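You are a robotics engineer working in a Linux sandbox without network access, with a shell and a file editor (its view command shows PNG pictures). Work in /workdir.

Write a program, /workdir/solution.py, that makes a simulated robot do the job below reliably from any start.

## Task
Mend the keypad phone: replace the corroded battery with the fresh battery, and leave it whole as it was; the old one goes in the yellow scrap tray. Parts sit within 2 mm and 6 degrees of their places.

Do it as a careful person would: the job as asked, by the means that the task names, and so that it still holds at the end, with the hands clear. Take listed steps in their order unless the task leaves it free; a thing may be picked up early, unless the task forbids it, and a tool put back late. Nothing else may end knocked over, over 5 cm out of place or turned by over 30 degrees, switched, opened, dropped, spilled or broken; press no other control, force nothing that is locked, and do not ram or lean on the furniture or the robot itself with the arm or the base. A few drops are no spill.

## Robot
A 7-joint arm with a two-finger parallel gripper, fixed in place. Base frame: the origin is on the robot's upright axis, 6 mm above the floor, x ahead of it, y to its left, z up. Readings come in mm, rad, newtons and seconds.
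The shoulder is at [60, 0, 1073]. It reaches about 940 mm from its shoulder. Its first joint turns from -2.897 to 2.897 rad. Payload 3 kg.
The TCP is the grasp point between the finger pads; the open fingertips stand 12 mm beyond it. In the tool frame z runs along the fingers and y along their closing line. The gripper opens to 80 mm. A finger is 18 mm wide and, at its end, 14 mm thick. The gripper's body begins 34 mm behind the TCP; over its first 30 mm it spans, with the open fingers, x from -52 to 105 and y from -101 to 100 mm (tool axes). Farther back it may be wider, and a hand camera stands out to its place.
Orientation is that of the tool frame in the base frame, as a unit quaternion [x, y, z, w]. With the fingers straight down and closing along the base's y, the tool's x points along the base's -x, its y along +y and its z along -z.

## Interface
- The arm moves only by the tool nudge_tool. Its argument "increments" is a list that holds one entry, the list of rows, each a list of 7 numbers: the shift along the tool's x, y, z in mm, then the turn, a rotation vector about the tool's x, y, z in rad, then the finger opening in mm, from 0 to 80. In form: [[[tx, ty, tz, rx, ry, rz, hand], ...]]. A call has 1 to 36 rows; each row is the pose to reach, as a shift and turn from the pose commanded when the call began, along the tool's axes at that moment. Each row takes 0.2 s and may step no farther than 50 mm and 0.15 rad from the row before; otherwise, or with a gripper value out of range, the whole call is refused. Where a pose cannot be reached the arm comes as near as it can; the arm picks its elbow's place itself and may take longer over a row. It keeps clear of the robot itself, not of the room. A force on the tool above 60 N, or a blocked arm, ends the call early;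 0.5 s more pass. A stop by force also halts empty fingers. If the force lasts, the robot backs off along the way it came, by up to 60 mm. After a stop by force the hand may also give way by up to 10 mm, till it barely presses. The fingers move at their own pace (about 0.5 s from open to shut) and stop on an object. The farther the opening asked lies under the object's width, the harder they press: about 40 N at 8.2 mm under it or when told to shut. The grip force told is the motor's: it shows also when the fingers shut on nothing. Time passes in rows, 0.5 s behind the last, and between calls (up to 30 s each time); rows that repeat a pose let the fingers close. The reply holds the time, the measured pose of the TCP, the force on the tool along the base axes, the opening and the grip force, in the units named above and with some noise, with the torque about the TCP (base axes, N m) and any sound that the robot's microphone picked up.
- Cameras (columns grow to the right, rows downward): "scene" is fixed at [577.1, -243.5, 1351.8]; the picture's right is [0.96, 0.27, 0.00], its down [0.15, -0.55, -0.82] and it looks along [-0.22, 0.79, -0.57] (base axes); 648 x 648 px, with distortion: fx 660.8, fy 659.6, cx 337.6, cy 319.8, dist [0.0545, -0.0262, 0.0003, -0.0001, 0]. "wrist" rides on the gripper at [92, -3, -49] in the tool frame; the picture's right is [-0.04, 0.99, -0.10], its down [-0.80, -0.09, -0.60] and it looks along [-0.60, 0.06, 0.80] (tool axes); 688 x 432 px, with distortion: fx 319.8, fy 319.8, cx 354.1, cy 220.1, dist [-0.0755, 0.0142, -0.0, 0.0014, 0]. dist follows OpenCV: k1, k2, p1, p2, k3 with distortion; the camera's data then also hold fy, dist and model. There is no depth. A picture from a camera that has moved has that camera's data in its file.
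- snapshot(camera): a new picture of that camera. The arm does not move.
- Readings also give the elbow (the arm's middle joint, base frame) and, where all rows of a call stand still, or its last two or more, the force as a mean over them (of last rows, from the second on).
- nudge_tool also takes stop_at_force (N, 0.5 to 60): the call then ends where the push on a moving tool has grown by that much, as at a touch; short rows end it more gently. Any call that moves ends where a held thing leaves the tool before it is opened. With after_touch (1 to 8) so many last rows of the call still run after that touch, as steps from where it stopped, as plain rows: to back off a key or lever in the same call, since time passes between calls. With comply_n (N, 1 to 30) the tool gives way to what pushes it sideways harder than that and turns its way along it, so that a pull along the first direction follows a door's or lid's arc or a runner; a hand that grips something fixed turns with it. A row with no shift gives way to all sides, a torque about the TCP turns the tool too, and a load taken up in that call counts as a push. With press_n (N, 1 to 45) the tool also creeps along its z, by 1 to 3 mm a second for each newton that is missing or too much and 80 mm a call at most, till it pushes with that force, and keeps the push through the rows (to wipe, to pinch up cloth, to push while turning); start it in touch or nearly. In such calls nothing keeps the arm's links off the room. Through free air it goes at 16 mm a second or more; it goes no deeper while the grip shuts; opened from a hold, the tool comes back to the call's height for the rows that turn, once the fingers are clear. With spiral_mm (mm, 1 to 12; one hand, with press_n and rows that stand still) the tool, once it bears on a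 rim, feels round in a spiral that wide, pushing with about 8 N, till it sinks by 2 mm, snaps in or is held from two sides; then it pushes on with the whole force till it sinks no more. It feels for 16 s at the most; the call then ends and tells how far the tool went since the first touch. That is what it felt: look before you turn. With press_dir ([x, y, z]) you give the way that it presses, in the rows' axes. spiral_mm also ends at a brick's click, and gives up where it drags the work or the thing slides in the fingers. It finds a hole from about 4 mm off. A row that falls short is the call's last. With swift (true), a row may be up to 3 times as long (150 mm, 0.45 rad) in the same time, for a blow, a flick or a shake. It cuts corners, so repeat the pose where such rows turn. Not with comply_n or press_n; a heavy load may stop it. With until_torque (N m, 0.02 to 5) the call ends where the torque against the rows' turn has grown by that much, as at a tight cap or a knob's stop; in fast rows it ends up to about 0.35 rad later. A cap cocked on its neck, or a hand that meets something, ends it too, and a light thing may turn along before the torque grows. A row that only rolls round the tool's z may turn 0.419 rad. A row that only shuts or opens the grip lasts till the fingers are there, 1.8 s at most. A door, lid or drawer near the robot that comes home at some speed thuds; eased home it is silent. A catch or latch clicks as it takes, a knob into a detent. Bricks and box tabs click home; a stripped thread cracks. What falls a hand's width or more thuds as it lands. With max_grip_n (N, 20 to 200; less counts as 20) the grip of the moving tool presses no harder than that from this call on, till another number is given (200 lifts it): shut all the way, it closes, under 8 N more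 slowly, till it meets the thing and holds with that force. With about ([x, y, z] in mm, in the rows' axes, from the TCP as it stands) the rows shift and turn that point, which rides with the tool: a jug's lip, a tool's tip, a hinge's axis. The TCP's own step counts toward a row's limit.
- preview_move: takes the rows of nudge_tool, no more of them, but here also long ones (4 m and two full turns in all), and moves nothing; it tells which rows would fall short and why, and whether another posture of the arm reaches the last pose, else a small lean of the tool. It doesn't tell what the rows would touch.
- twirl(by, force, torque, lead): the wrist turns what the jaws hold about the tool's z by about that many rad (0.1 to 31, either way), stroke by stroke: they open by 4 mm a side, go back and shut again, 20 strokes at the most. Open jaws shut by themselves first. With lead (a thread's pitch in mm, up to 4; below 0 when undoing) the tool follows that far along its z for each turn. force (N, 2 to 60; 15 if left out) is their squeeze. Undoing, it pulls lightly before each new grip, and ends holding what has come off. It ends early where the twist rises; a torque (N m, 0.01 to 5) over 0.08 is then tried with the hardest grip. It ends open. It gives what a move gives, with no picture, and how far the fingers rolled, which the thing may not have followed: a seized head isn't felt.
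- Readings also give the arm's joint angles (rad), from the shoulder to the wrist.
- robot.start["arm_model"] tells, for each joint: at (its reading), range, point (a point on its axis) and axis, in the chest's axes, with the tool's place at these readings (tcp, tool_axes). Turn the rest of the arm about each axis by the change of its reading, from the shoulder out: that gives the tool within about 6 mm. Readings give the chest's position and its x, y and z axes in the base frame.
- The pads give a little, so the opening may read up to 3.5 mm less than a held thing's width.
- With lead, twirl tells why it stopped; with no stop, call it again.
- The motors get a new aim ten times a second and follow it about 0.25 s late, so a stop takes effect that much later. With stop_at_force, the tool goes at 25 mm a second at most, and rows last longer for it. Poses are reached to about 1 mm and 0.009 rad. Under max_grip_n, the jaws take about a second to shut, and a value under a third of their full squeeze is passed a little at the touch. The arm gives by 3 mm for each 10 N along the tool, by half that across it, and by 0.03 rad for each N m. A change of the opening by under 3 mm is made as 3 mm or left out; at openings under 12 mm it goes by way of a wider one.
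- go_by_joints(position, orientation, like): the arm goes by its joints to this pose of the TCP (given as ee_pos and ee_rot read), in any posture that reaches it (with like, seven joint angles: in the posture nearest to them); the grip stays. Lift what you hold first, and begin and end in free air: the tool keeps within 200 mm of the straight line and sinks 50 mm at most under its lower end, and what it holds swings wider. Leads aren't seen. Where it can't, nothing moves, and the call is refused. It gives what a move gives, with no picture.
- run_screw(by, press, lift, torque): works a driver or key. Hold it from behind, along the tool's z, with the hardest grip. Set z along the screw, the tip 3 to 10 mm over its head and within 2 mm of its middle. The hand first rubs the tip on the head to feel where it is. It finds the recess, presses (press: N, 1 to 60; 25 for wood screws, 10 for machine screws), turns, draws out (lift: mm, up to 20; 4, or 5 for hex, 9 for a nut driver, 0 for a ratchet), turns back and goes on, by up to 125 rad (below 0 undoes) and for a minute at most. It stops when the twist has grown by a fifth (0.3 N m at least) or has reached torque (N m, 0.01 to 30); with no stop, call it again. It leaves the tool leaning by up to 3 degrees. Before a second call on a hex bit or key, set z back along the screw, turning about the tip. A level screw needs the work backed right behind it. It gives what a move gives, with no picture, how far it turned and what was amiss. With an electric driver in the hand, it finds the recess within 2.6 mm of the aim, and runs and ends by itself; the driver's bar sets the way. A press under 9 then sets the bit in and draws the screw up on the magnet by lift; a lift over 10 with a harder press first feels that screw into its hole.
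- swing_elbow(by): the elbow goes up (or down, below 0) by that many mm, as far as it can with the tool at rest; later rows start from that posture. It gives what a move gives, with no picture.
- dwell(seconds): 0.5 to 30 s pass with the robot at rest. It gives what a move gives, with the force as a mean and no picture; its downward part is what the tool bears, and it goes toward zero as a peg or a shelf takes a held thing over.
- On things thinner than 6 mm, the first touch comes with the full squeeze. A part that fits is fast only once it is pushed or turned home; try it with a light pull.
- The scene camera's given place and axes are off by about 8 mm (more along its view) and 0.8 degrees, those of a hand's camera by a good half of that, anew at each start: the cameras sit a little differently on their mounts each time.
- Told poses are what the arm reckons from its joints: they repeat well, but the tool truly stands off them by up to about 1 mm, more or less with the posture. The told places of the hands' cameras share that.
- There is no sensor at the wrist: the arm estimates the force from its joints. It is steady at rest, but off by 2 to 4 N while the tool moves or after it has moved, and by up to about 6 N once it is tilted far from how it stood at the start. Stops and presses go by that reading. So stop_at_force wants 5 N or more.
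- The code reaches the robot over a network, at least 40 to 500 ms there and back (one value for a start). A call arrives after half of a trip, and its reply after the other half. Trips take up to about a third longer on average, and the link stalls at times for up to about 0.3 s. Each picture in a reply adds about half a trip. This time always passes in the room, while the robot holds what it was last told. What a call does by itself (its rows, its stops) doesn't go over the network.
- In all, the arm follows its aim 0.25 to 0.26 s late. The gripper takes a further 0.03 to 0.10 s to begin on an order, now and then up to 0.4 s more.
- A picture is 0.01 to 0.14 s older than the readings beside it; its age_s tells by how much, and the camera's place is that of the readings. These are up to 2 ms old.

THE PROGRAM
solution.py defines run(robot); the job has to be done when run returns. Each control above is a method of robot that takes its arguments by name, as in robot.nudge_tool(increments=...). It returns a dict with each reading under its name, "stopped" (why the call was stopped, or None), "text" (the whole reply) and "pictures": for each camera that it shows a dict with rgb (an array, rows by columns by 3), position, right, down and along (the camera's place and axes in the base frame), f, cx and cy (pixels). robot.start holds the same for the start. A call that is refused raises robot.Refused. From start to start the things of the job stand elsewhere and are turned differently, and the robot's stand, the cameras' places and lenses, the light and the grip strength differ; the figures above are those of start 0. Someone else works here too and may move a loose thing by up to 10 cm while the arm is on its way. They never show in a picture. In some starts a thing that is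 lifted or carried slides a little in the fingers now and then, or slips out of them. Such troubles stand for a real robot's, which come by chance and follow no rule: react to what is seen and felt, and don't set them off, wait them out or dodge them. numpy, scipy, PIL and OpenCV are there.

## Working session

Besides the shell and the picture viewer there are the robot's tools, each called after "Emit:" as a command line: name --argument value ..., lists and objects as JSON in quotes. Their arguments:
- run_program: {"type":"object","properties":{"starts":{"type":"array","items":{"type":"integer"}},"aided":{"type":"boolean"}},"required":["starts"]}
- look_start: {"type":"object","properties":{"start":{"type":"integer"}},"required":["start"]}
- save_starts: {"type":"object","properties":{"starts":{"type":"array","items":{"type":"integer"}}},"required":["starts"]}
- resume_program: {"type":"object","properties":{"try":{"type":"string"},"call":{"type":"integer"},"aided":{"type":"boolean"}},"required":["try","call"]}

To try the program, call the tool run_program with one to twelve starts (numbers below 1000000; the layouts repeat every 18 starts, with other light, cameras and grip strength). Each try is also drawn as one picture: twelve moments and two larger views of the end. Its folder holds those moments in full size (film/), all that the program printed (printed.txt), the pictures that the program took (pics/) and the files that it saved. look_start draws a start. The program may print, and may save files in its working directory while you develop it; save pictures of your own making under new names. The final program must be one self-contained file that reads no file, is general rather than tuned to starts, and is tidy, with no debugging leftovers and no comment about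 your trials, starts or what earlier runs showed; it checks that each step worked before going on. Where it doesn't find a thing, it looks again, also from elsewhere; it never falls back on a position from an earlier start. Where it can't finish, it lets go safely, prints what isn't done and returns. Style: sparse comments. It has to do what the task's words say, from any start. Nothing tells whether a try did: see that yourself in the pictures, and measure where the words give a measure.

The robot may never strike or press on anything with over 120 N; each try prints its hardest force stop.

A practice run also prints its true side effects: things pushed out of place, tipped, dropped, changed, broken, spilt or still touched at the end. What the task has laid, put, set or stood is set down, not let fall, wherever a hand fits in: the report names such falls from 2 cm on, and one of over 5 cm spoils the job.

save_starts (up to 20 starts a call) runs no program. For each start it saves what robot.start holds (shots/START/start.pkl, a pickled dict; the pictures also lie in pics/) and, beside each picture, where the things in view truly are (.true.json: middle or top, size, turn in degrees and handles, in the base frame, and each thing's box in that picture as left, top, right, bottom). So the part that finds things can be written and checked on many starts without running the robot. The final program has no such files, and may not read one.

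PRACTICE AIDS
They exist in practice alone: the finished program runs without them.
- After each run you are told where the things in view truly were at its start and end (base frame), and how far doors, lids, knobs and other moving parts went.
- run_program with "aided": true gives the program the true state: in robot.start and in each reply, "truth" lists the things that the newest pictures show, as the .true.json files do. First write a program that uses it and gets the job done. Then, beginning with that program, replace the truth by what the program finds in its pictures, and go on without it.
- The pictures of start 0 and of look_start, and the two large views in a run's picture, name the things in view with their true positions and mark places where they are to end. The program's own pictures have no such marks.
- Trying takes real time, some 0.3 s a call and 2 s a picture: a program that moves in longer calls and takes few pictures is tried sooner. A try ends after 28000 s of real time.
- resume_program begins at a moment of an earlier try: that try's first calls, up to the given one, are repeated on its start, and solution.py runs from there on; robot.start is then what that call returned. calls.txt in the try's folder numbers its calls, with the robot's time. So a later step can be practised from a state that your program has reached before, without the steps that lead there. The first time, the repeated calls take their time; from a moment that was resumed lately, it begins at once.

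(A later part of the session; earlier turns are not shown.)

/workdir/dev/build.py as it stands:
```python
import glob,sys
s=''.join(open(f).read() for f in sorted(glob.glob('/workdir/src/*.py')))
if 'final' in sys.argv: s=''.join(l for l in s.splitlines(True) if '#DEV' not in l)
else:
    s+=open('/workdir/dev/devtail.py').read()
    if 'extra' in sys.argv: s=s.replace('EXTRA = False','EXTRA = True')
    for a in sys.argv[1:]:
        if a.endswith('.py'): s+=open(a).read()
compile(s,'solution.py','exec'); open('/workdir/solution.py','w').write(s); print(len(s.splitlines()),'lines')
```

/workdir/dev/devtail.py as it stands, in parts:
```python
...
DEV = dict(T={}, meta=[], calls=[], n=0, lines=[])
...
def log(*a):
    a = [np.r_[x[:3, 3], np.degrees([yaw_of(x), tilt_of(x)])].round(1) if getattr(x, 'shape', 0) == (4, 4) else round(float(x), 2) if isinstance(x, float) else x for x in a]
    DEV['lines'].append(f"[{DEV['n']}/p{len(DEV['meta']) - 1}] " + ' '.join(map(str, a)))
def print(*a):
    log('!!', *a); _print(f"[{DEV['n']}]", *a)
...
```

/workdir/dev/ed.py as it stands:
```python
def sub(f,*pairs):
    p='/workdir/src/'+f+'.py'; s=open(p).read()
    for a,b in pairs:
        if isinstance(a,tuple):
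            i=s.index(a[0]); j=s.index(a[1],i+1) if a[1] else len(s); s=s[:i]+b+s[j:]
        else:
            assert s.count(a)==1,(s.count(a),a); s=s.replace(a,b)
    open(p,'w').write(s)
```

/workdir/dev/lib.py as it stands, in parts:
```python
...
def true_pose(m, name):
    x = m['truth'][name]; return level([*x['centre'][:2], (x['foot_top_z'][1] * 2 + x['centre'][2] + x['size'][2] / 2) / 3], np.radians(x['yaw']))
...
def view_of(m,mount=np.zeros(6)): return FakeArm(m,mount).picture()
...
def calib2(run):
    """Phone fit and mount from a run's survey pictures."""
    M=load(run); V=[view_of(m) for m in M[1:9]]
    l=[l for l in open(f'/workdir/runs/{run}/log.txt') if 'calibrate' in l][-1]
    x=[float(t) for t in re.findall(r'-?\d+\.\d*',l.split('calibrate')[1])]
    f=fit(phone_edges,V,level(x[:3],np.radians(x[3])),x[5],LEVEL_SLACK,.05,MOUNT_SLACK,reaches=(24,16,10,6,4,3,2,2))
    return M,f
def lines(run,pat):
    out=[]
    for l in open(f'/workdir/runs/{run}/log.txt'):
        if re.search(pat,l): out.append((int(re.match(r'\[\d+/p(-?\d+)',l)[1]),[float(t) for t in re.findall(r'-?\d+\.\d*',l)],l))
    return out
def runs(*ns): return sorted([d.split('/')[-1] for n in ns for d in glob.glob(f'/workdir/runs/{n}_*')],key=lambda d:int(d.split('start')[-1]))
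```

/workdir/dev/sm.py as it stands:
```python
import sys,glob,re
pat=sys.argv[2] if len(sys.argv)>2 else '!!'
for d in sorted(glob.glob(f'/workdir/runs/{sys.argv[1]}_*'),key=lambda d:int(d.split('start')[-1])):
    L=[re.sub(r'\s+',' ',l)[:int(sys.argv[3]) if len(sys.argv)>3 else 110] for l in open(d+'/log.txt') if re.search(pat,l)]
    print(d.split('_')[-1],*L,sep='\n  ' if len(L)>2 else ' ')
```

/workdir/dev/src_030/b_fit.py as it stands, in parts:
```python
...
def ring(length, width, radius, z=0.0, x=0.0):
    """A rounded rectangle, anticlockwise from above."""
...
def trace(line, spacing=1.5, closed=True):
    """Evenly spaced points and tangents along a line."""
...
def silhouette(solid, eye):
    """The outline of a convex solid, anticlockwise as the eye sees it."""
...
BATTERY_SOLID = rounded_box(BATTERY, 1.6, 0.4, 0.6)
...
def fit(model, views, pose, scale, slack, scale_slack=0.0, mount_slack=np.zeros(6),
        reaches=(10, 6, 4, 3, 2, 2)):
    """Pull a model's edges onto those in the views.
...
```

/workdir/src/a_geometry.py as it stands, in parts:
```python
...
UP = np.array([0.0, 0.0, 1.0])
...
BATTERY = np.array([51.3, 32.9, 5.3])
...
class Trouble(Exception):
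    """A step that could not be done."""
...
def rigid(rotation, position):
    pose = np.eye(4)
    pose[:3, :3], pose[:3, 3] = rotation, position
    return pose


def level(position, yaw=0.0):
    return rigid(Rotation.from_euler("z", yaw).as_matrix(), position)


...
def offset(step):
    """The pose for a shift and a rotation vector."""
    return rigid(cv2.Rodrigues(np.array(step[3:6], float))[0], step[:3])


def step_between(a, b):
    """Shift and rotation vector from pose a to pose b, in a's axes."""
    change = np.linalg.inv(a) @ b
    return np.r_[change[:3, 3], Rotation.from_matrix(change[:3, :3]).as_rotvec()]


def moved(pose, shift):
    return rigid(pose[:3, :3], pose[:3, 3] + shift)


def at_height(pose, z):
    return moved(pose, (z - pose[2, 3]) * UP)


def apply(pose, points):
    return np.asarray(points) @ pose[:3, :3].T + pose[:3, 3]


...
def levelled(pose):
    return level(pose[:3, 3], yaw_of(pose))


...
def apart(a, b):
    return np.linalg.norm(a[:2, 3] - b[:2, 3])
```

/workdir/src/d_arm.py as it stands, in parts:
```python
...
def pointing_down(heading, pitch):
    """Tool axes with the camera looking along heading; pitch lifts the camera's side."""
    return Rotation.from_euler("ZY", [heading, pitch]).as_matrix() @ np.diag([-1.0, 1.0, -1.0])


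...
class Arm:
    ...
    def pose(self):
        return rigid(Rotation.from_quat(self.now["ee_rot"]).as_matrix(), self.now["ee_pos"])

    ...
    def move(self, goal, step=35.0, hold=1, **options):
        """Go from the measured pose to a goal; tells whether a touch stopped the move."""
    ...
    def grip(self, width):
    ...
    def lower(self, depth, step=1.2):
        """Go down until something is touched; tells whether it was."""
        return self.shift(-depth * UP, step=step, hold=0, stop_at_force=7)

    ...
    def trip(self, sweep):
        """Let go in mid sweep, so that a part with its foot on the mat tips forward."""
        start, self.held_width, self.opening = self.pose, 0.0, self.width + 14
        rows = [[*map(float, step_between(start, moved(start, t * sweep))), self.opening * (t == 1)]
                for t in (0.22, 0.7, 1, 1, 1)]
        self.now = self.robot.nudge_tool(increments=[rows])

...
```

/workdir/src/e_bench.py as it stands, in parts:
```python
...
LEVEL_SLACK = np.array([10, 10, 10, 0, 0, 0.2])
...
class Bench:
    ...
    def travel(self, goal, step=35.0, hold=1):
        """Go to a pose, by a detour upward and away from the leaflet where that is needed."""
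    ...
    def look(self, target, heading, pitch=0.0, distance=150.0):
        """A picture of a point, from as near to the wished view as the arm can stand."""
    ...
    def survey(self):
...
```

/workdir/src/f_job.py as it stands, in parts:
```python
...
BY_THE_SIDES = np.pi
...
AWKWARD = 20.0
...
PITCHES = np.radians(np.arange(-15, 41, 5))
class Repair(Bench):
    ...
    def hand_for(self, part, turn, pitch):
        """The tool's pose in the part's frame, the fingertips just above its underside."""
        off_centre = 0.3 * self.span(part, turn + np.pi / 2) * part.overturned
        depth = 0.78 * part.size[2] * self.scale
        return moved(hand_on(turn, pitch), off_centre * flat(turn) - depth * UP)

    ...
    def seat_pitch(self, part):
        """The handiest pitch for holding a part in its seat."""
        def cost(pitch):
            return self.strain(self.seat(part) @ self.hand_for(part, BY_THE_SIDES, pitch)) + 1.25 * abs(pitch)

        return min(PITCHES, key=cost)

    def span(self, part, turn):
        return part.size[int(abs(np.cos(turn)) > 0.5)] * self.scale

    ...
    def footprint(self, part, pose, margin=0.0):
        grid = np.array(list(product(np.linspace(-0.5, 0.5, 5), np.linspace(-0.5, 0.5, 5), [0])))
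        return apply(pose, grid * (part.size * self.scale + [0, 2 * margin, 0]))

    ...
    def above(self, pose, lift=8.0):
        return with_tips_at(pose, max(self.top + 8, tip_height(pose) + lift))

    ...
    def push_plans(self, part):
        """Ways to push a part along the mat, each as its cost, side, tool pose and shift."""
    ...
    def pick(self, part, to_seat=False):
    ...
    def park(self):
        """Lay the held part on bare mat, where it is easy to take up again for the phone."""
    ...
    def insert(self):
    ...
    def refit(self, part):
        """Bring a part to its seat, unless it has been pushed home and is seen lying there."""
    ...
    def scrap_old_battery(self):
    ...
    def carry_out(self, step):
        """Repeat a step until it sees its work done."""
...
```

Emit:
run_program --starts '[1018,1019,1020]' --aided true

```text
start 1018: the program ran to its end; ended at 178 s after 110 calls; force stops 0; side effects: none; picture: runs/036_start1018/film.png
truly, at the start (base frame, mm): fresh battery middle [266.0, 663.0, 751.0], turned 86.0 degrees; red keypad phone middle [349.0, 532.0, 758.0], turned -46.0 degrees; battery cover middle [338.0, 543.0, 761.0], turned -46.0 degrees; scrap top [468.0, 372.0, 737.0], turned -27.0 degrees
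truly, at the end (base frame, mm): fresh battery middle [347.0, 332.0, 736.0], turned 40.0 degrees; red keypad phone middle [349.0, 532.0, 758.0], turned -46.0 degrees; battery cover middle [252.0, 460.0, 737.0], turned -46.0 degrees; corroded battery middle [171.0, 613.0, 736.0], turned -169.0 degrees; scrap top [468.0, 372.0, 737.0], turned -27.0 degrees; yellow scrap tray middle [468.0, 372.0, 746.0], turned -27.0 degrees; eye cup middle [503.0, 153.0, 742.0], turned -101.0 degrees; leaflet middle [481.0, 683.0, 866.0], turned -42.0 degrees; battery rest middle [263.0, 660.0, 741.0], turned -66.0 degrees
calls 110 pics 23 cpu 7

start 1019: the program ran to its end; ended at 177 s after 103 calls; force stops 0; side effects: none; picture: runs/036_start1019/film.png
truly, at the start (base frame, mm): fresh battery middle [5.0, 716.0, 756.0], turned 168.0 degrees; red keypad phone middle [230.0, 684.0, 763.0], turned -39.0 degrees; battery cover middle [218.0, 694.0, 766.0], turned -39.0 degrees; scrap top [358.0, 568.0, 741.0], turned -30.0 degrees; yellow scrap tray middle [358.0, 568.0, 749.0], turned -30.0 degrees; battery rest middle [9.0, 715.0, 745.0], turned -17.0 degrees; eye cup middle [444.0, 348.0, 745.0], turned -52.0 degrees
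truly, at the end (base frame, mm): fresh battery middle [102.0, 825.0, 740.0], turned -149.0 degrees; red keypad phone middle [230.0, 684.0, 763.0], turned -39.0 degrees; battery cover middle [144.0, 602.0, 740.0], turned -39.0 degrees; corroded battery middle [281.0, 488.0, 740.0], turned 144.0 degrees; battery rest middle [9.0, 715.0, 745.0], turned -17.0 degrees; leaflet middle [423.0, 830.0, 869.0], turned -34.0 degrees; yellow scrap tray middle [358.0, 568.0, 749.0], turned -30.0 degrees
[103] Traceback (most recent call last):
  File "solution.py", line 1526, in run
    try: _run(Spy(robot))
         ~~~~^^^^^^^^^^^^
  File "solution.py", line 1538, in _run
    r.pick(part); r.turn_over()
                  ~~~~~~~~~~~^^
  File "solution.py", line 1304, in turn_over
    self.travel(moved(start, (self.top + 5 - self.table) * UP), step=25)
    ~~~~~~~~~~~^^^^^^^^^^^^^^^^^^^^^^^^^^^^^^^^^^^^^^^^^^^^^^^^^^^^^^^^^
  File "solution.py", line 861, in travel
    self.arm.move(goal, step, hold)
    ~~~~~~~~~~~~~^^^^^^^^^^^^^^^^^^
  File "solution.py", line 659, in move
    raise Trouble("the part slipped out of the fingers")
<run_path>.Trouble: the part slipped out of the fingers

calls 103 pics 22 cpu 7

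start 1020: the program ran to its end; ended at 176 s after 104 calls; force stops 0; side effects: none; picture: runs/036_start1020/film.png
truly, at the start (base frame, mm): fresh battery middle [533.0, 409.0, 757.0], turned 120.0 degrees; red keypad phone middle [410.0, 541.0, 763.0], turned -46.0 degrees; battery cover middle [401.0, 551.0, 767.0], turned -46.0 degrees; scrap top [238.0, 647.0, 744.0], turned -47.0 degrees; yellow scrap tray middle [238.0, 647.0, 752.0], turned -47.0 degrees
truly, at the end (base frame, mm): fresh battery middle [201.0, 557.0, 743.0], turned 131.0 degrees; red keypad phone middle [410.0, 541.0, 763.0], turned -46.0 degrees; battery cover middle [323.0, 477.0, 743.0], turned -46.0 degrees; corroded battery middle [436.0, 340.0, 743.0], turned 130.0 degrees; scrap top [238.0, 647.0, 744.0], turned -47.0 degrees; yellow scrap tray middle [238.0, 647.0, 752.0], turned -47.0 degrees; battery rest middle [531.0, 412.0, 747.0], turned -43.0 degrees; leaflet middle [620.0, 598.0, 873.0], turned -53.0 degrees
calls 104 pics 23 cpu 7
```

```bash
cd /workdir/dev && python3 sm.py 036 'turn over|heard|!!' 150;  python3 data.py 3 0.6 036_start1018:17 036_start1019:17 036_start1020:17 036_start1018:22 036_start1019:22 036_start1020:22
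```

```text
start1018
  [30/p9] heard pop 
  [78/p16] turn over -1.45 [ 151.6 680.5 750. -166.1 62.6] [152.4 677.3 767.1 -76. 157.1] 
  [102/p21] turn over -0.88 [298.9 381.9 750.9 44.2 68.3] [302.7 377.6 768.2 -46. 151.4] 
start1019
  [30/p9] heard pop 
  [78/p16] turn over -1.69 [233.8 524.7 759. 140.6 48.8] [231.9 527.5 777.8 -39.3 151.4] 
  [102/p21] turn over -2.37 [127.7 876.9 764.7 -99.1 74.1] [126.8 872.3 787.1 -99.3 145.6] 
  [103/p21] !! Traceback (most recent call last): 
start1020
  [28/p9] heard pop 
  [72/p16] turn over -3.33 [391.3 387.3 765.4 134. 63.6] [393.1 386. 786.2 -46.2 151.4] 
  [96/p21] turn over -0.85 [139.4 620.7 767. -45.9 74. ] [143.2 617.4 788.4 -46.2 145.6] 
```

View /workdir/pics/m.png

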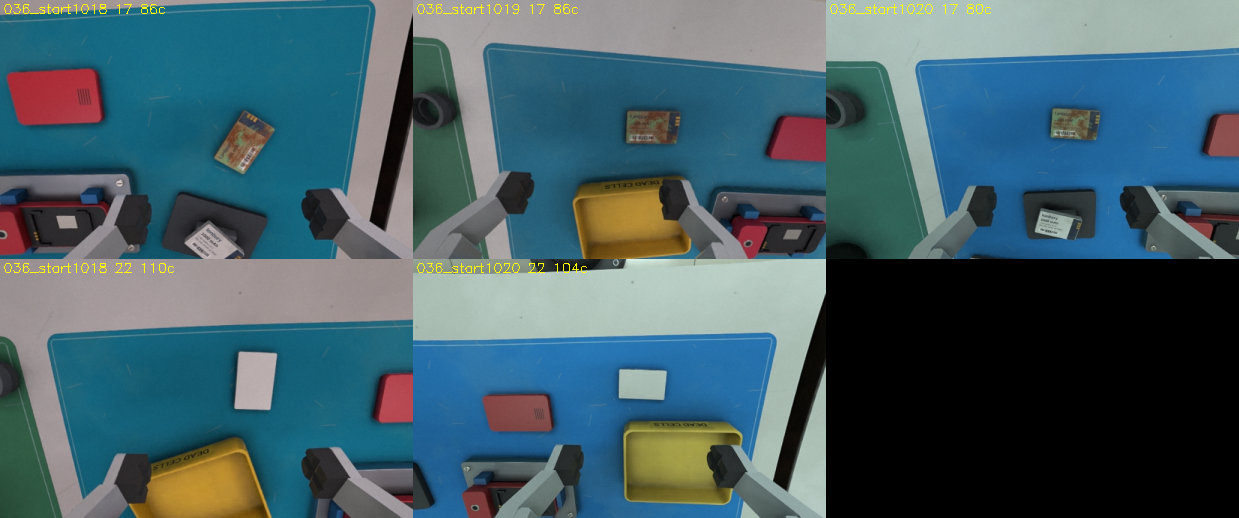

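```bash
cd /workdir/dev && python3 - <<'E'
from ed import sub
sub('f_job',(("    def turn_over(self):","    def line_up"),'''    def trip_plans(self):
        """Ways to trip the held part on open mat, each as its cost, tool pose and sweep."""
        part = self.held
        for (x, y), heading in product(MAT_SPOTS, np.arange(12) * np.pi / 6):
            upright = self.mat.frame @ rigid(pointing_down(heading, 0.0), [x, y, 0])
            room = self.room(apply(upright, [[t, 0, 0] for t in range(0, 141, 20)]), part).min()
            if room > 0.8 * part.size[1]:
                start, sweep = upright @ offset([0, 0, 0, 0, -0.58, 0]), 100 * upright[:3, 0]
                foot = self.footprint(part, start @ self.grip)[:, 2].min()
                start = moved(start, (self.table + 2 - foot) * UP)
                strain = self.strain(start) + self.strain(moved(start, sweep))
                yield strain + 100 / room + apart(start, self.arm.pose) / 300, start, sweep

    def turn_over(self):
        """Stand the held part on its free end and tip it onto its other face."""
        arm, part = self.arm, self.held
        cost, start, sweep = cheapest(self.trip_plans()) or (np.inf, None, None)
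        if cost == np.inf:
            raise Trouble(f"there is no room to turn the {part.name} over")
        log('turn over', cost, start @ self.grip, start)  #DEV
        self.travel(self.above(start @ offset([0, 0, 0, 0, 0.9, 0])), step=25)
        arm.move(moved(start, 8 * UP), step=4)
        if not arm.lower(18):
            raise Trouble(f"the {part.name} does not stand on the mat")
        arm.trip(sweep)
        part.pose, self.held = at_height(levelled(arm.pose), self.table + part.size[2]), None
        arm.move(self.above(arm.pose, lift=30), step=12)

'''),
("PITCHES = np.radians(np.arange(-15, 41, 5))\n",'''PITCHES = np.radians(np.arange(-15, 41, 5))
MAT_SPOTS = list(product(range(-240, 241, 12), range(-180, 181, 12)))


def cheapest(plans):
    return min(plans, key=lambda plan: plan[0], default=None)
'''),
('''        plans = [plan for plan in self.push_plans(part) if plan[0] < AWKWARD]
        if not plans:
            return False
        _, side, start, shift = min(plans, key=lambda plan: plan[0])
''','''        plan = cheapest(self.push_plans(part))
        if not plan or plan[0] >= AWKWARD:
            return False
        _, side, start, shift = plan
'''),
("        regrasp = self.hand_for(part, BY_THE_SIDES, self.seat_pitch(part))\n",
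 "        pitch = PITCHES[-1] if part.overturned else self.seat_pitch(part)\n        regrasp = self.hand_for(part, BY_THE_SIDES, pitch)\n"),
("for x, y, turn in product(range(-240, 241, 12), range(-180, 181, 12), (0, 0.5, -0.5, 1, -1)):","for (x, y), turn in product(MAT_SPOTS, (0, 0.5, -0.5, 1, -1)):"),
("            return self.turn_over()\n","            steep = self.grip[0, 2] ** 2 > np.sin(PITCHES[-1] - 0.04) ** 2 and abs(self.grip[1, 1]) > 0.9\n            return self.turn_over() if steep else self.park()\n"),
("10 * (PITCHES[-1] - pitch) + abs(np.sin(turn))","4 * (pitch < PITCHES[-1] or turn not in (0, BY_THE_SIDES)) + abs(pitch)"))
E
cat > fliptest.py <<'E'

def _run(robot):
    r = Repair(robot); r.survey(); r.carry_out(r.take_off_cover)
    r.pick(r.old); r.park()
    for part in (r.old, r.cover):
        part.overturned = True
        for k in range(3):
            r.pick(part); r.insert()
            if any('turn over' in l for l in DEV['lines'][-3:]): break
        r.look(part.pose[:3, 3], r.outward, 0.35, 170); log('PIC')
E
python3 build.py fliptest.py
```

```text
1551 lines
```

Emit:
run_program --starts '[1018,1020]' --aided true

```text
start 1018: the program ran to its end; ended at 90 s after 65 calls; force stops 0; side effects: none; picture: runs/037_start1018/film.png
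truly, at the start (base frame, mm): fresh battery middle [266.0, 663.0, 751.0], turned 86.0 degrees; red keypad phone middle [349.0, 532.0, 758.0], turned -46.0 degrees; battery cover middle [338.0, 543.0, 761.0], turned -46.0 degrees; scrap top [468.0, 372.0, 737.0], turned -27.0 degrees
truly, at the end (base frame, mm): fresh battery middle [266.0, 663.0, 751.0], turned 86.0 degrees; red keypad phone middle [349.0, 532.0, 758.0], turned -46.0 degrees; battery cover middle [252.0, 460.0, 737.0], turned -46.0 degrees; corroded battery middle [214.0, 567.0, 736.0], turned -46.0 degrees; scrap top [468.0, 372.0, 737.0], turned -27.0 degrees; battery rest middle [263.0, 660.0, 741.0], turned -66.0 degrees; leaflet middle [481.0, 683.0, 866.0], turned -42.0 degrees; yellow scrap tray middle [468.0, 372.0, 746.0], turned -27.0 degrees
[65] Traceback (most recent call last):
  File "solution.py", line 1537, in run
    try: _run(Spy(robot))
         ~~~~^^^^^^^^^^^^
  File "solution.py", line 1549, in _run
    r.pick(part); r.insert()
    ~~~~~~^^^^^^
  File "solution.py", line 1215, in pick
    raise Trouble(f"the {part.name} has moved")
<run_path>.Trouble: the corroded battery has moved

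calls 65 pics 17 cpu 4

start 1020: the program ran to its end; ended at 96 s after 71 calls; force stops 0; side effects: none; picture: runs/037_start1020/film.png
truly, at the start (base frame, mm): fresh battery middle [533.0, 409.0, 757.0], turned 120.0 degrees; red keypad phone middle [410.0, 541.0, 763.0], turned -46.0 degrees; battery cover middle [401.0, 551.0, 767.0], turned -46.0 degrees; scrap top [238.0, 647.0, 744.0], turned -47.0 degrees; yellow scrap tray middle [238.0, 647.0, 752.0], turned -47.0 degrees
truly, at the end (base frame, mm): fresh battery middle [533.0, 409.0, 757.0], turned 120.0 degrees; red keypad phone middle [410.0, 541.0, 763.0], turned -46.0 degrees; battery cover middle [323.0, 476.0, 743.0], turned -46.0 degrees; corroded battery middle [383.0, 413.0, 743.0], turned -46.0 degrees; battery rest middle [531.0, 412.0, 747.0], turned -43.0 degrees; yellow scrap tray middle [238.0, 647.0, 752.0], turned -47.0 degrees; leaflet middle [620.0, 598.0, 873.0], turned -53.0 degrees
[71] Traceback (most recent call last):
  File "solution.py", line 1537, in run
    try: _run(Spy(robot))
         ~~~~^^^^^^^^^^^^
  File "solution.py", line 1549, in _run
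    r.pick(part); r.insert()
    ~~~~~~^^^^^^
  File "solution.py", line 1215, in pick
    raise Trouble(f"the {part.name} has moved")
<run_path>.Trouble: the corroded battery has moved

calls 71 pics 17 cpu 4
```

```bash
cd /workdir/dev && python3 sm.py 037 'turn over|heard|grasp|PIC|!!' 150;  python3 data.py 2 0.8 $(for s in 1018 1020; do echo 037_start$s:$(grep PIC ../runs/037_start$s/log.txt | sed 's/.*\/p\([0-9]*\).*/\1/' | paste -sd,); done)
```

```text
start1018
  [19/p8] grasp cover [180. 0.] 0.0 185.48 34.37 
  [26/p9] heard pop 
  [42/p13] grasp corroded battery [180. 0.] 0.0 186.55 34.23 
  [62/p15] grasp corroded battery [-90. 0.] 4.0 100.22 17.35 
  [65/p16] !! Traceback (most recent call last): 
start1020
  [19/p8] grasp cover [180. 0.] 0.0 149.22 36.21 
  [30/p9] heard pop 
  [47/p13] grasp corroded battery [180. 0.] 0.0 149.99 35.49 
  [68/p15] grasp corroded battery [-90. 0.] 4.0 60.15 19.73 
  [71/p16] !! Traceback (most recent call last): Traceback (most recent call last):
  File "/workdir/dev/data.py", line 26, in <module>
    sheet(ims, '/workdir/pics/m.png', int(sys.argv[1]), float(sys.argv[2]), L)
    ~~~~~^^^^^^^^^^^^^^^^^^^^^^^^^^^^^^^^^^^^^^^^^^^^^^^^^^^^^^^^^^^^^^^^^^^^^
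  File "/workdir/dev/data.py", line 11, in sheet
    h = max(i.shape[0] for i in ims); w = max(i.shape[1] for i in ims)
ValueError: max() iterable argument is empty
```

View /workdir/pics/m.png

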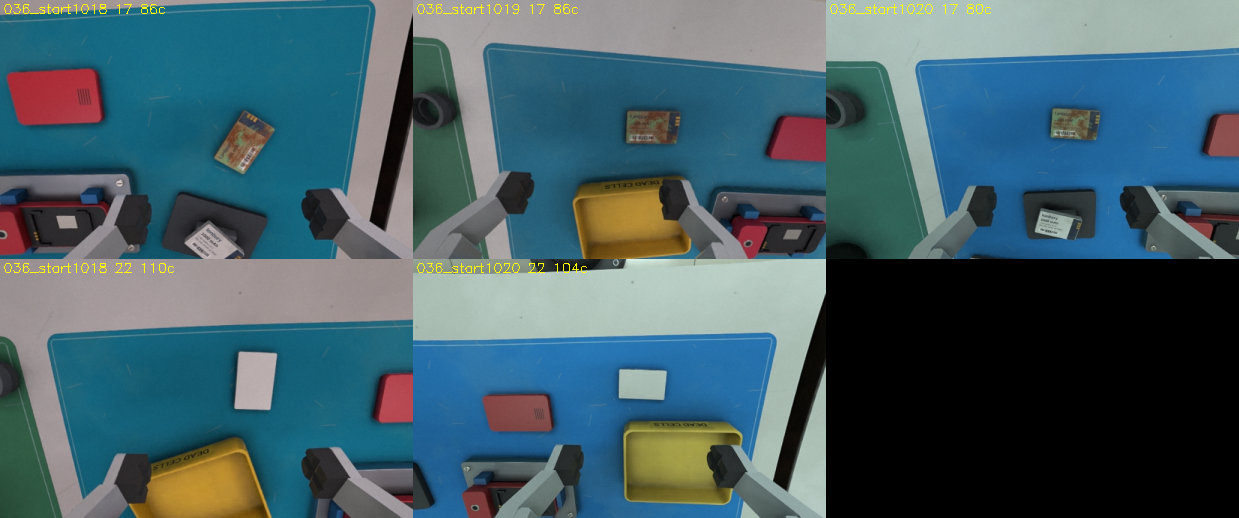

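```bash
cd /workdir/dev && python3 sm.py 037 'still|set down' 150; python3 sm.py 036 'still' 150;  python3 data.py 2 0.8 037_start1018:16 037_start1020:16
```

```text
start1018
  [32/p10] set down True [0.55 0.23 0.02] [251.4 459.7 740.1 -46. 0. ] 
  [59/p15] set down True [ 0.15 0.76 -0.38] [213.5 567.8 738.5 -45.9 0. ] 
  [65/p16] still there [ 0.31 -2.44 0.07 0.09 0.09 0.45] 0.45 
start1020
  [37/p10] set down True [ 0.44 0.27 -0.17] [323.2 476.2 747.7 -46.1 0. ] 
  [65/p15] set down True [0.62 0.72 0.25] [384.1 413. 746.5 -46.1 0. ] 
  [71/p16] still there [ 0.68 -1.43 0.08 0.05 0.07 0.39] 0.5 
start1018 [70/p16] still there [ 0.2 0.1 -0.22 0.07 0.06 -0.36] 0.83  [94/p21] still there [-0.42 -0.3 -0.05 -0.03 -0.1 0.03] 0.94 
start1019 [70/p16] still there [ 0.82 -0.32 -0.04 0.03 -0.05 -0.01] 0.8  [94/p21] still there [0.4 0.1 0.09 0.03 0.02 0.01] 1.0 
start1020 [64/p16] still there [-0.24 0.66 -0.06 -0.02 -0.01 -0.03] 0.81  [88/p21] still there [-0.14 -0.25 0.08 -0.02 0.06 0.12] 1.0 
```

View /workdir/pics/m.png

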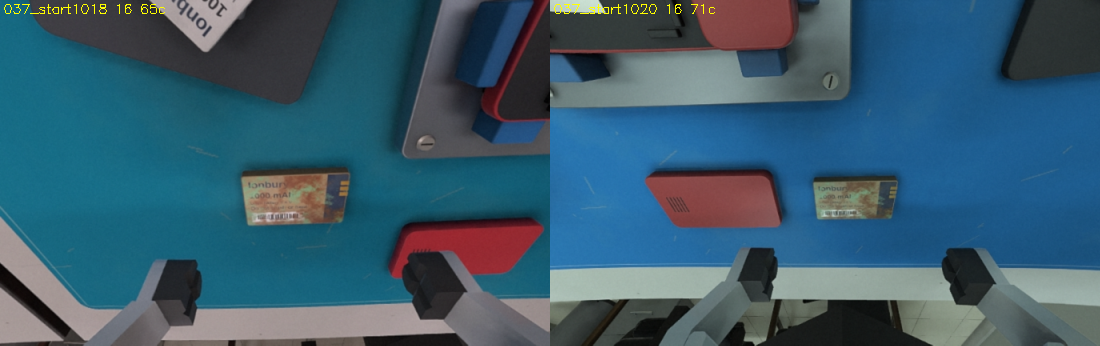

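```bash
cd /workdir/dev && cat > z10.py <<'E'
from lib import *
import lib
lib.VERBOSE=False
def top(inset): 
    E=[(*trace(ring(BATTERY[0]-inset,BATTERY[1]-inset,1.5)),"any")]
    return lambda eye:E
R=[]
for run in runs('033','034'):
    L=lines(run,'located corroded')
    if not L: continue
    M,f=calib2(run)
    for k,x,l in L:
        if x[4]>1: continue
        V=[view_of(m,f.mount) for m in M[k-2:k+1]]; t=true_pose(M[k],'corroded battery'); row=[]
        for model in (corroded_edges,top(0),top(0.8)):
            r=fit(model,V,level(x[:3],np.radians(x[3])),f.scale,LEVEL_SLACK); row+=[r.support,*step_between(t,r.pose)[:3]]
        R.append(row)
R=np.array(R); print(len(R)); print(R.mean(0).reshape(3,4)); print(R.std(0).reshape(3,4)); print(R.min(0)[::4])
E
python3 z10.py
```

```text
36
[[ 0.92 -0.45 -0.02 -0.2 ]
 [ 0.94 -0.4  -0.02 -0.36]
 [ 0.87 -0.03 -0.05  1.44]]
[[0.05 0.53 0.51 0.86]
 [0.05 0.5  0.51 0.79]
 [0.07 0.51 0.48 1.22]]
[0.81 0.79 0.68]
```

```bash
cd /workdir/dev && python3 - <<'E'
from ed import sub
sub('b_fit',('''    return [(*silhouette(BATTERY_SOLID, eye), "any")]''','''    return [TOP_EDGE]'''),
('''closed=False), "light")\n''','''closed=False), "light")\nTOP_EDGE = (*trace(ring(*BATTERY[:2], 1.5)), "any")\n'''))
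E
python3 build.py fliptest.py
```

```text
1552 lines
```

Emit:
run_program --starts '[1018,1020]' --aided true

```text
start 1018: the program ran to its end; ended at 106 s after 76 calls; force stops 0; side effects: none; picture: runs/038_start1018/film.png
truly, at the start (base frame, mm): fresh battery middle [266.0, 663.0, 751.0], turned 86.0 degrees; red keypad phone middle [349.0, 532.0, 758.0], turned -46.0 degrees; battery cover middle [338.0, 543.0, 761.0], turned -46.0 degrees; scrap top [468.0, 372.0, 737.0], turned -27.0 degrees
truly, at the end (base frame, mm): battery cover middle [252.0, 460.0, 737.0], turned -46.0 degrees; corroded battery middle [321.0, 402.0, 736.0], turned -47.0 degrees; yellow scrap tray middle [468.0, 372.0, 746.0], turned -27.0 degrees; leaflet middle [481.0, 683.0, 866.0], turned -42.0 degrees
[76] Traceback (most recent call last):
  File "solution.py", line 1538, in run
    try: _run(Spy(robot))
         ~~~~^^^^^^^^^^^^
  File "solution.py", line 1550, in _run
    r.pick(part); r.insert()
    ~~~~~~^^^^^^
  File "solution.py", line 1235, in pick
    arm.move(self.above(grasp), step=8)
    ~~~~~~~~^^^^^^^^^^^^^^^^^^^^^^^^^^^
  File "solution.py", line 660, in move
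    raise Trouble("the part slipped out of the fingers")
<run_path>.Trouble: the part slipped out of the fingers

calls 76 pics 17 cpu 4

start 1020: the program ran to its end; ended at 138 s after 92 calls; force stops 0; side effects: the hand isn't clear of bc old; picture: runs/038_start1020/film.png
truly, at the start (base frame, mm): fresh battery middle [533.0, 409.0, 757.0], turned 120.0 degrees; red keypad phone middle [410.0, 541.0, 763.0], turned -46.0 degrees; battery cover middle [401.0, 551.0, 767.0], turned -46.0 degrees; scrap top [238.0, 647.0, 744.0], turned -47.0 degrees; yellow scrap tray middle [238.0, 647.0, 752.0], turned -47.0 degrees
truly, at the end (base frame, mm): fresh battery middle [533.0, 409.0, 757.0], turned 120.0 degrees; battery cover middle [323.0, 476.0, 743.0], turned -46.0 degrees; corroded battery middle [431.0, 311.0, 743.0], turned -103.0 degrees; battery rest middle [531.0, 412.0, 747.0], turned -43.0 degrees; eye cup middle [595.0, 144.0, 750.0], turned -84.0 degrees; leaflet middle [620.0, 598.0, 873.0], turned -53.0 degrees
[92] Traceback (most recent call last):
  File "solution.py", line 1538, in run
    try: _run(Spy(robot))
         ~~~~^^^^^^^^^^^^
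  File "solution.py", line 1550, in _run
    r.pick(part); r.insert()
    ~~~~~~^^^^^^
  File "solution.py", line 1228, in pick
    arm.grip(self.span(part, turn))
    ~~~~~~~~^^^^^^^^^^^^^^^^^^^^^^^
  File "solution.py", line 692, in grip
    raise Trouble("the fingers did not close on the part")
<run_path>.Trouble: the fingers did not close on the part

calls 92 pics 18 cpu 5
```

```bash
cd /workdir/dev && python3 sm.py 038 'turn over|heard|grasp|still|PIC|!!' 150;  python3 data.py 2 0.8 $(for s in 1018 1020; do echo 038_start$s:$(grep PIC ../runs/038_start$s/log.txt | sed 's/.*\/p\([0-9]*\).*/\1/' | paste -sd,); done)
```

```text
start1018
  [19/p8] grasp cover [180. 0.] 0.0 185.49 34.46 
  [29/p9] heard pop 
  [45/p13] grasp corroded battery [180. 0.] 0.0 186.56 34.32 
  [65/p15] grasp corroded battery [-90. 0.] 4.0 69.06 17.43 
  [68/p16] still there [ 0.06 1.75 -0.31 0.4 -0.06 -0.06] 0.84 
  [76/p16] !! Traceback (most recent call last): 
   arm.move(self.above(grasp), step=8) 
start1020
  [19/p8] grasp cover [180. 0.] 0.0 149.21 36.14 
  [30/p9] heard pop 
  [46/p13] grasp corroded battery [180. 0.] 0.0 149.98 35.4 
  [67/p15] grasp corroded battery [-90. 0.] 4.0 59.75 18.49 
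  [70/p16] still there [ 0.33 1.44 -0.24 0.64 0.07 0.33] 0.79 
  [81/p16] grasp corroded battery [180. 40.] 1.15 165.83 6.11 
  [84/p17] still there [ 0.01 0.08 -0.04 0.02 0. -0.27] 0.5 
  [92/p17] !! Traceback (most recent call last): Traceback (most recent call last):
  File "/workdir/dev/data.py", line 26, in <module>
    sheet(ims, '/workdir/pics/m.png', int(sys.argv[1]), float(sys.argv[2]), L)
    ~~~~~^^^^^^^^^^^^^^^^^^^^^^^^^^^^^^^^^^^^^^^^^^^^^^^^^^^^^^^^^^^^^^^^^^^^^
  File "/workdir/dev/data.py", line 11, in sheet
    h = max(i.shape[0] for i in ims); w = max(i.shape[1] for i in ims)
ValueError: max() iterable argument is empty
```

```bash
cd /workdir/runs && tail -3 038_start1018/moves.txt | cut -c1-200; tail -8 038_start1020/moves.txt | cut -c1-200; grep -E 'descent|grip|set down' 038_start1020/log.txt | tail -5; cd ../dev; python3 data.py 2 0.8 038_start1020:17
```

```text
[74] t102.9 n2 [-0.276, -0.085, -0.323, -0.002, 0.004, 0.0, 60.792] {} -> [314.1, 397.8, 748.6] F [-0.1, 1.0, 0.2] w 61.0 g 0.0  
[75] t104.5 n4 [0.0, -0.0, 0.0, -0.0, 0.0, 0.0, 0.0] {'max_grip_n': 40} -> [314.2, 397.8, 748.6] F [-0.11, 0.92, 0.16] w 50.8 g 22.7  
[76] t106.0 n6 [0.293, 0.222, -36.07, 0.006, -0.003, 0.0, 0.0] {} -> [313.4, 397.8, 775.8] F [-0.5, 1.6, 0.4] w 0.0 g 14.1  stopped in row 4: the held thing left the tool; the commanded pose is now th
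[85] t125.2 n3 [0.0, 0.0, 0.0, -0.0, 0.0, 0.0, 40.643] {} -> [433.2, 315.5, 798.0] F [-0.23, 0.83, 0.37] w 40.3 g 0.0  
[86] t130.0 n21 [-33.99, -0.012, 19.406, 0.004, 0.0, 0.004, 40.643] {'stop_at_force': 8} -> [436.6, 328.1, 761.5] F [0.9, -2.2, 0.6] w 40.3 g 0.1  
[87] t131.0 n2 [-0.561, 0.599, -0.214, -0.002, 0.004, -0.002, 40.643] {} -> [436.3, 329.3, 761.5] F [1.2, -2.5, -0.6] w 40.3 g 0.1  
[88] t132.0 n2 [0.283, 0.031, 0.489, -0.002, 0.004, -0.002, 40.643] {} -> [435.7, 327.9, 761.4] F [2.0, -2.6, 0.2] w 40.3 g 0.1  
[89] t133.1 n2 [-0.804, -0.234, -0.551, 0.002, -0.001, 0.004, 40.643] {} -> [436.2, 329.4, 761.4] F [-0.2, -1.0, -0.6] w 40.3 g 0.1  
[90] t134.1 n2 [0.399, -0.089, 0.465, -0.002, -0.008, 0.001, 40.643] {} -> [436.5, 328.5, 761.1] F [-0.1, -0.5, -0.5] w 40.3 g 0.0  
[91] t136.7 n4 [0.0, 0.0, -0.0, 0.0, 0.0, -0.0, 0.0] {'max_grip_n': 40} -> [436.5, 328.5, 761.1] F [0.0, -0.51, -0.54] w 0.0 g 23.8  
[92] t138.1 n3 [0.0, 0.0, -0.0, 0.0, 0.0, -0.0, 45.643] {} -> [436.5, 328.5, 761.1] F [0.0, -0.51, -0.57] w 46.1 g 0.1  
[78/p16] set down True [-0.02  0.23  1.92] [ 433.   310.4  746.5 -103.4    0. ]
[86/p17]    descent False 0.2
[91/p17] grip 0.0 31.6 23.8
    arm.grip(self.span(part, turn))
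  File "solution.py", line 692, in grip
```

View /workdir/pics/m.png

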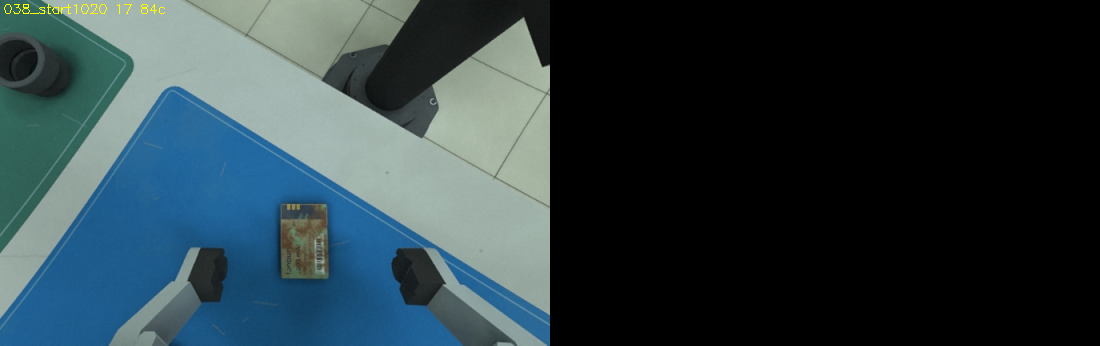

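```bash
cd /workdir/dev && python3 - <<'E'
from ed import sub
sub('f_job',("off_centre = 0.3 * self.span(part, turn + np.pi / 2) * part.overturned","off_centre = 0.3 * part.size[0] * for_turning(part, turn, pitch)"),
("4 * (pitch < PITCHES[-1] or turn not in (0, BY_THE_SIDES)) + abs(pitch)","(0 if for_turning(part, turn, pitch) else 3 + abs(pitch) + abs(np.sin(turn)))"),
('''def cheapest(plans):''','''def for_turning(part, turn, pitch):
    """Whether this is the steep grasp by one end with which a part is turned over."""
    return part.overturned and pitch == PITCHES[-1] and turn in (0, BY_THE_SIDES)


def cheapest(plans):'''),
(("        if part.overturned:\n            steep","        if self.grip[0, 0] < 0.5"),""),
('''        self.pick(part, to_seat=True)
        self.insert()
''','''        if for_turning(part, *self.pick(part, to_seat=True)):
            self.turn_over()
        elif part.overturned:
            self.park()
        else:
            self.insert()
'''),
("        arm.move(self.above(grasp), step=8)\n","        arm.move(self.above(grasp), step=8)\n        return turn, pitch\n"))
E
cat > fliptest.py <<'E'

def _run(robot):
    r = Repair(robot); r.survey(); r.carry_out(r.take_off_cover)
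    r.drop_in_tray = r.park
    with suppress(Trouble): r.scrap_old_battery()
    for part in (r.old, r.cover):
        part.overturned = True
        def step():
            r.refit(part)
            return any('turn over' in l for l in DEV['lines'][-2:])
        r.carry_out(step)
        r.look(part.pose[:3, 3], r.outward, 0.35, 170); log('PIC')
E
python3 build.py fliptest.py
```

```text
1561 lines
```

Emit:
run_program --starts '[1020,1021]' --aided true

```text
start 1020: the program ran to its end; ended at 1914 s after 923 calls; force stops 0; side effects: none; picture: runs/039_start1020/film.png
truly, at the start (base frame, mm): fresh battery middle [533.0, 409.0, 757.0], turned 120.0 degrees; red keypad phone middle [410.0, 541.0, 763.0], turned -46.0 degrees; battery cover middle [401.0, 551.0, 767.0], turned -46.0 degrees; scrap top [238.0, 647.0, 744.0], turned -47.0 degrees; yellow scrap tray middle [238.0, 647.0, 752.0], turned -47.0 degrees
truly, at the end (base frame, mm): fresh battery middle [533.0, 409.0, 757.0], turned 120.0 degrees; red keypad phone middle [410.0, 541.0, 763.0], turned -46.0 degrees; battery cover middle [276.0, 525.0, 743.0], turned -26.0 degrees; corroded battery middle [388.0, 416.0, 743.0], turned -47.0 degrees; scrap top [238.0, 647.0, 744.0], turned -47.0 degrees; yellow scrap tray middle [238.0, 647.0, 752.0], turned -47.0 degrees; battery rest middle [531.0, 412.0, 747.0], turned -43.0 degrees; leaflet middle [620.0, 598.0, 873.0], turned -53.0 degrees

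[672] Trouble: there is no room to lay down the cover.
[673] Trouble: there is no room to lay down the cover.
[674] Trouble: there is no room to lay down the cover.
[675] Trouble: there is no room to lay down the cover.
[695] Trouble: there is no room to lay down the cover.
[696] Trouble: there is no room to lay down the cover.
[697] Trouble: there is no room to lay down the cover.
[698] Trouble: there is no room to lay down the cover.
[718] Trouble: there is no room to lay down the cover.
[719] Trouble: there is no room to lay down the cover.
[720] Trouble: there is no room to lay down the cover.
[721] Trouble: there is no room to lay down the cover.
[741] Trouble: there is no room to lay down the cover.
[742] Trouble: there is no room to lay down the cover.
[743] Trouble: there is no room to lay down the cover.
[744] Trouble: there is no room to lay down the cover.
[761] Trouble: there is no room to lay down the cover.
[762] Trouble: there is no room to lay down the cover.
[763] Trouble: there is no room to lay down the cover.
[764] Trouble: there is no room to lay down the cover.
[784] Trouble: there is no room to lay down the cover.
[785] Trouble: there is no room to lay down the cover.
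[786] Trouble: there is no room to lay down the cover.
[787] Trouble: there is no room to lay down the cover.
[807] Trouble: there is no room to lay down the cover.
[808] Trouble: there is no room to lay down the cover.
[809] Trouble: there is no room to lay down the cover.
[810] Trouble: there is no room to lay down the cover.
[830] Trouble: there is no room to lay down the cover.
[831] Trouble: there is no room to lay down the cover.
[832] Trouble: there is no room to lay down the cover.
[833] Trouble: there is no room to lay down the cover.
[851] Trouble: there is no room to lay down the cover.
[852] Trouble: there is no room to lay down the cover.
[853] Trouble: there is no room to lay down the cover.
[854] Trouble: there is no room to lay down the cover.
[874] Trouble: there is no room to lay down the cover.
[875] Trouble: there is no room to lay down the cover.
[876] Trouble: there is no room to lay down the cover.
[877] Trouble: there is no room to lay down the cover.
[896] Trouble: there is no room to lay down the cover.
[897] Trouble: there is no room to lay down the cover.
[898] Trouble: there is no room to lay down the cover.
[899] Trouble: there is no room to lay down the cover.
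[919] Trouble: the part slipped out of the fingers.
calls 923 pics 177 cpu 282

start 1021: the program ran to its end; ended at 1759 s after 982 calls; force stops 0; side effects: none; picture: runs/039_start1021/film.png
truly, at the start (base frame, mm): fresh battery middle [192.0, 612.0, 758.0], turned 136.0 degrees; red keypad phone middle [380.0, 616.0, 765.0], turned -44.0 degrees; battery cover middle [370.0, 626.0, 769.0], turned -44.0 degrees; scrap top [513.0, 451.0, 744.0], turned -39.0 degrees; eye cup middle [629.0, 149.0, 750.0], turned -18.0 degrees; eye cup middle [589.0, 233.0, 750.0], turned -44.0 degrees; stop collar middle [751.0, 80.0, 747.0], turned -84.0 degrees; yellow scrap tray middle [513.0, 451.0, 753.0], turned -39.0 degrees; optical head middle [817.0, 257.0, 807.0], turned -32.0 degrees
truly, at the end (base frame, mm): fresh battery middle [192.0, 612.0, 758.0], turned 136.0 degrees; red keypad phone middle [380.0, 616.0, 765.0], turned -44.0 degrees; battery cover middle [220.0, 493.0, 744.0], turned -39.0 degrees; corroded battery middle [293.0, 749.0, 743.0], turned 13.0 degrees; scrap top [513.0, 451.0, 744.0], turned -39.0 degrees; battery rest middle [188.0, 610.0, 748.0], turned -34.0 degrees; yellow scrap tray middle [513.0, 451.0, 753.0], turned -39.0 degrees

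[733] Trouble: there is no room to lay down the cover.
[734] Trouble: there is no room to lay down the cover.
[735] Trouble: there is no room to lay down the cover.
[736] Trouble: there is no room to lay down the cover.
[756] Trouble: there is no room to lay down the cover.
[757] Trouble: there is no room to lay down the cover.
[758] Trouble: there is no room to lay down the cover.
[759] Trouble: there is no room to lay down the cover.
[779] Trouble: there is no room to lay down the cover.
[780] Trouble: there is no room to lay down the cover.
[781] Trouble: there is no room to lay down the cover.
[782] Trouble: there is no room to lay down the cover.
[802] Trouble: the part slipped out of the fingers.
[820] Trouble: there is no room to lay down the cover.
[821] Trouble: there is no room to lay down the cover.
[822] Trouble: there is no room to lay down the cover.
[823] Trouble: there is no room to lay down the cover.
[843] Trouble: there is no room to lay down the cover.
[844] Trouble: there is no room to lay down the cover.
[845] Trouble: there is no room to lay down the cover.
[846] Trouble: there is no room to lay down the cover.
[866] Trouble: there is no room to lay down the cover.
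[867] Trouble: there is no room to lay down the cover.
[868] Trouble: there is no room to lay down the cover.
[869] Trouble: there is no room to lay down the cover.
[885] Trouble: there is no room to lay down the cover.
[886] Trouble: there is no room to lay down the cover.
[887] Trouble: there is no room to lay down the cover.
[888] Trouble: there is no room to lay down the cover.
[908] Trouble: there is no room to lay down the cover.
[909] Trouble: there is no room to lay down the cover.
[910] Trouble: there is no room to lay down the cover.
[911] Trouble: there is no room to lay down the cover.
[927] Trouble: there is no room to lay down the cover.
[928] Trouble: there is no room to lay down the cover.
[929] Trouble: there is no room to lay down the cover.
[930] Trouble: there is no room to lay down the cover.
[950] Trouble: there is no room to lay down the cover.
[951] Trouble: there is no room to lay down the cover.
[952] Trouble: there is no room to lay down the cover.
[953] Trouble: there is no room to lay down the cover.
[973] Trouble: there is no room to lay down the cover.
[974] Trouble: there is no room to lay down the cover.
[975] Trouble: there is no room to lay down the cover.
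[976] Trouble: there is no room to lay down the cover.
calls 982 pics 187 cpu 285
```

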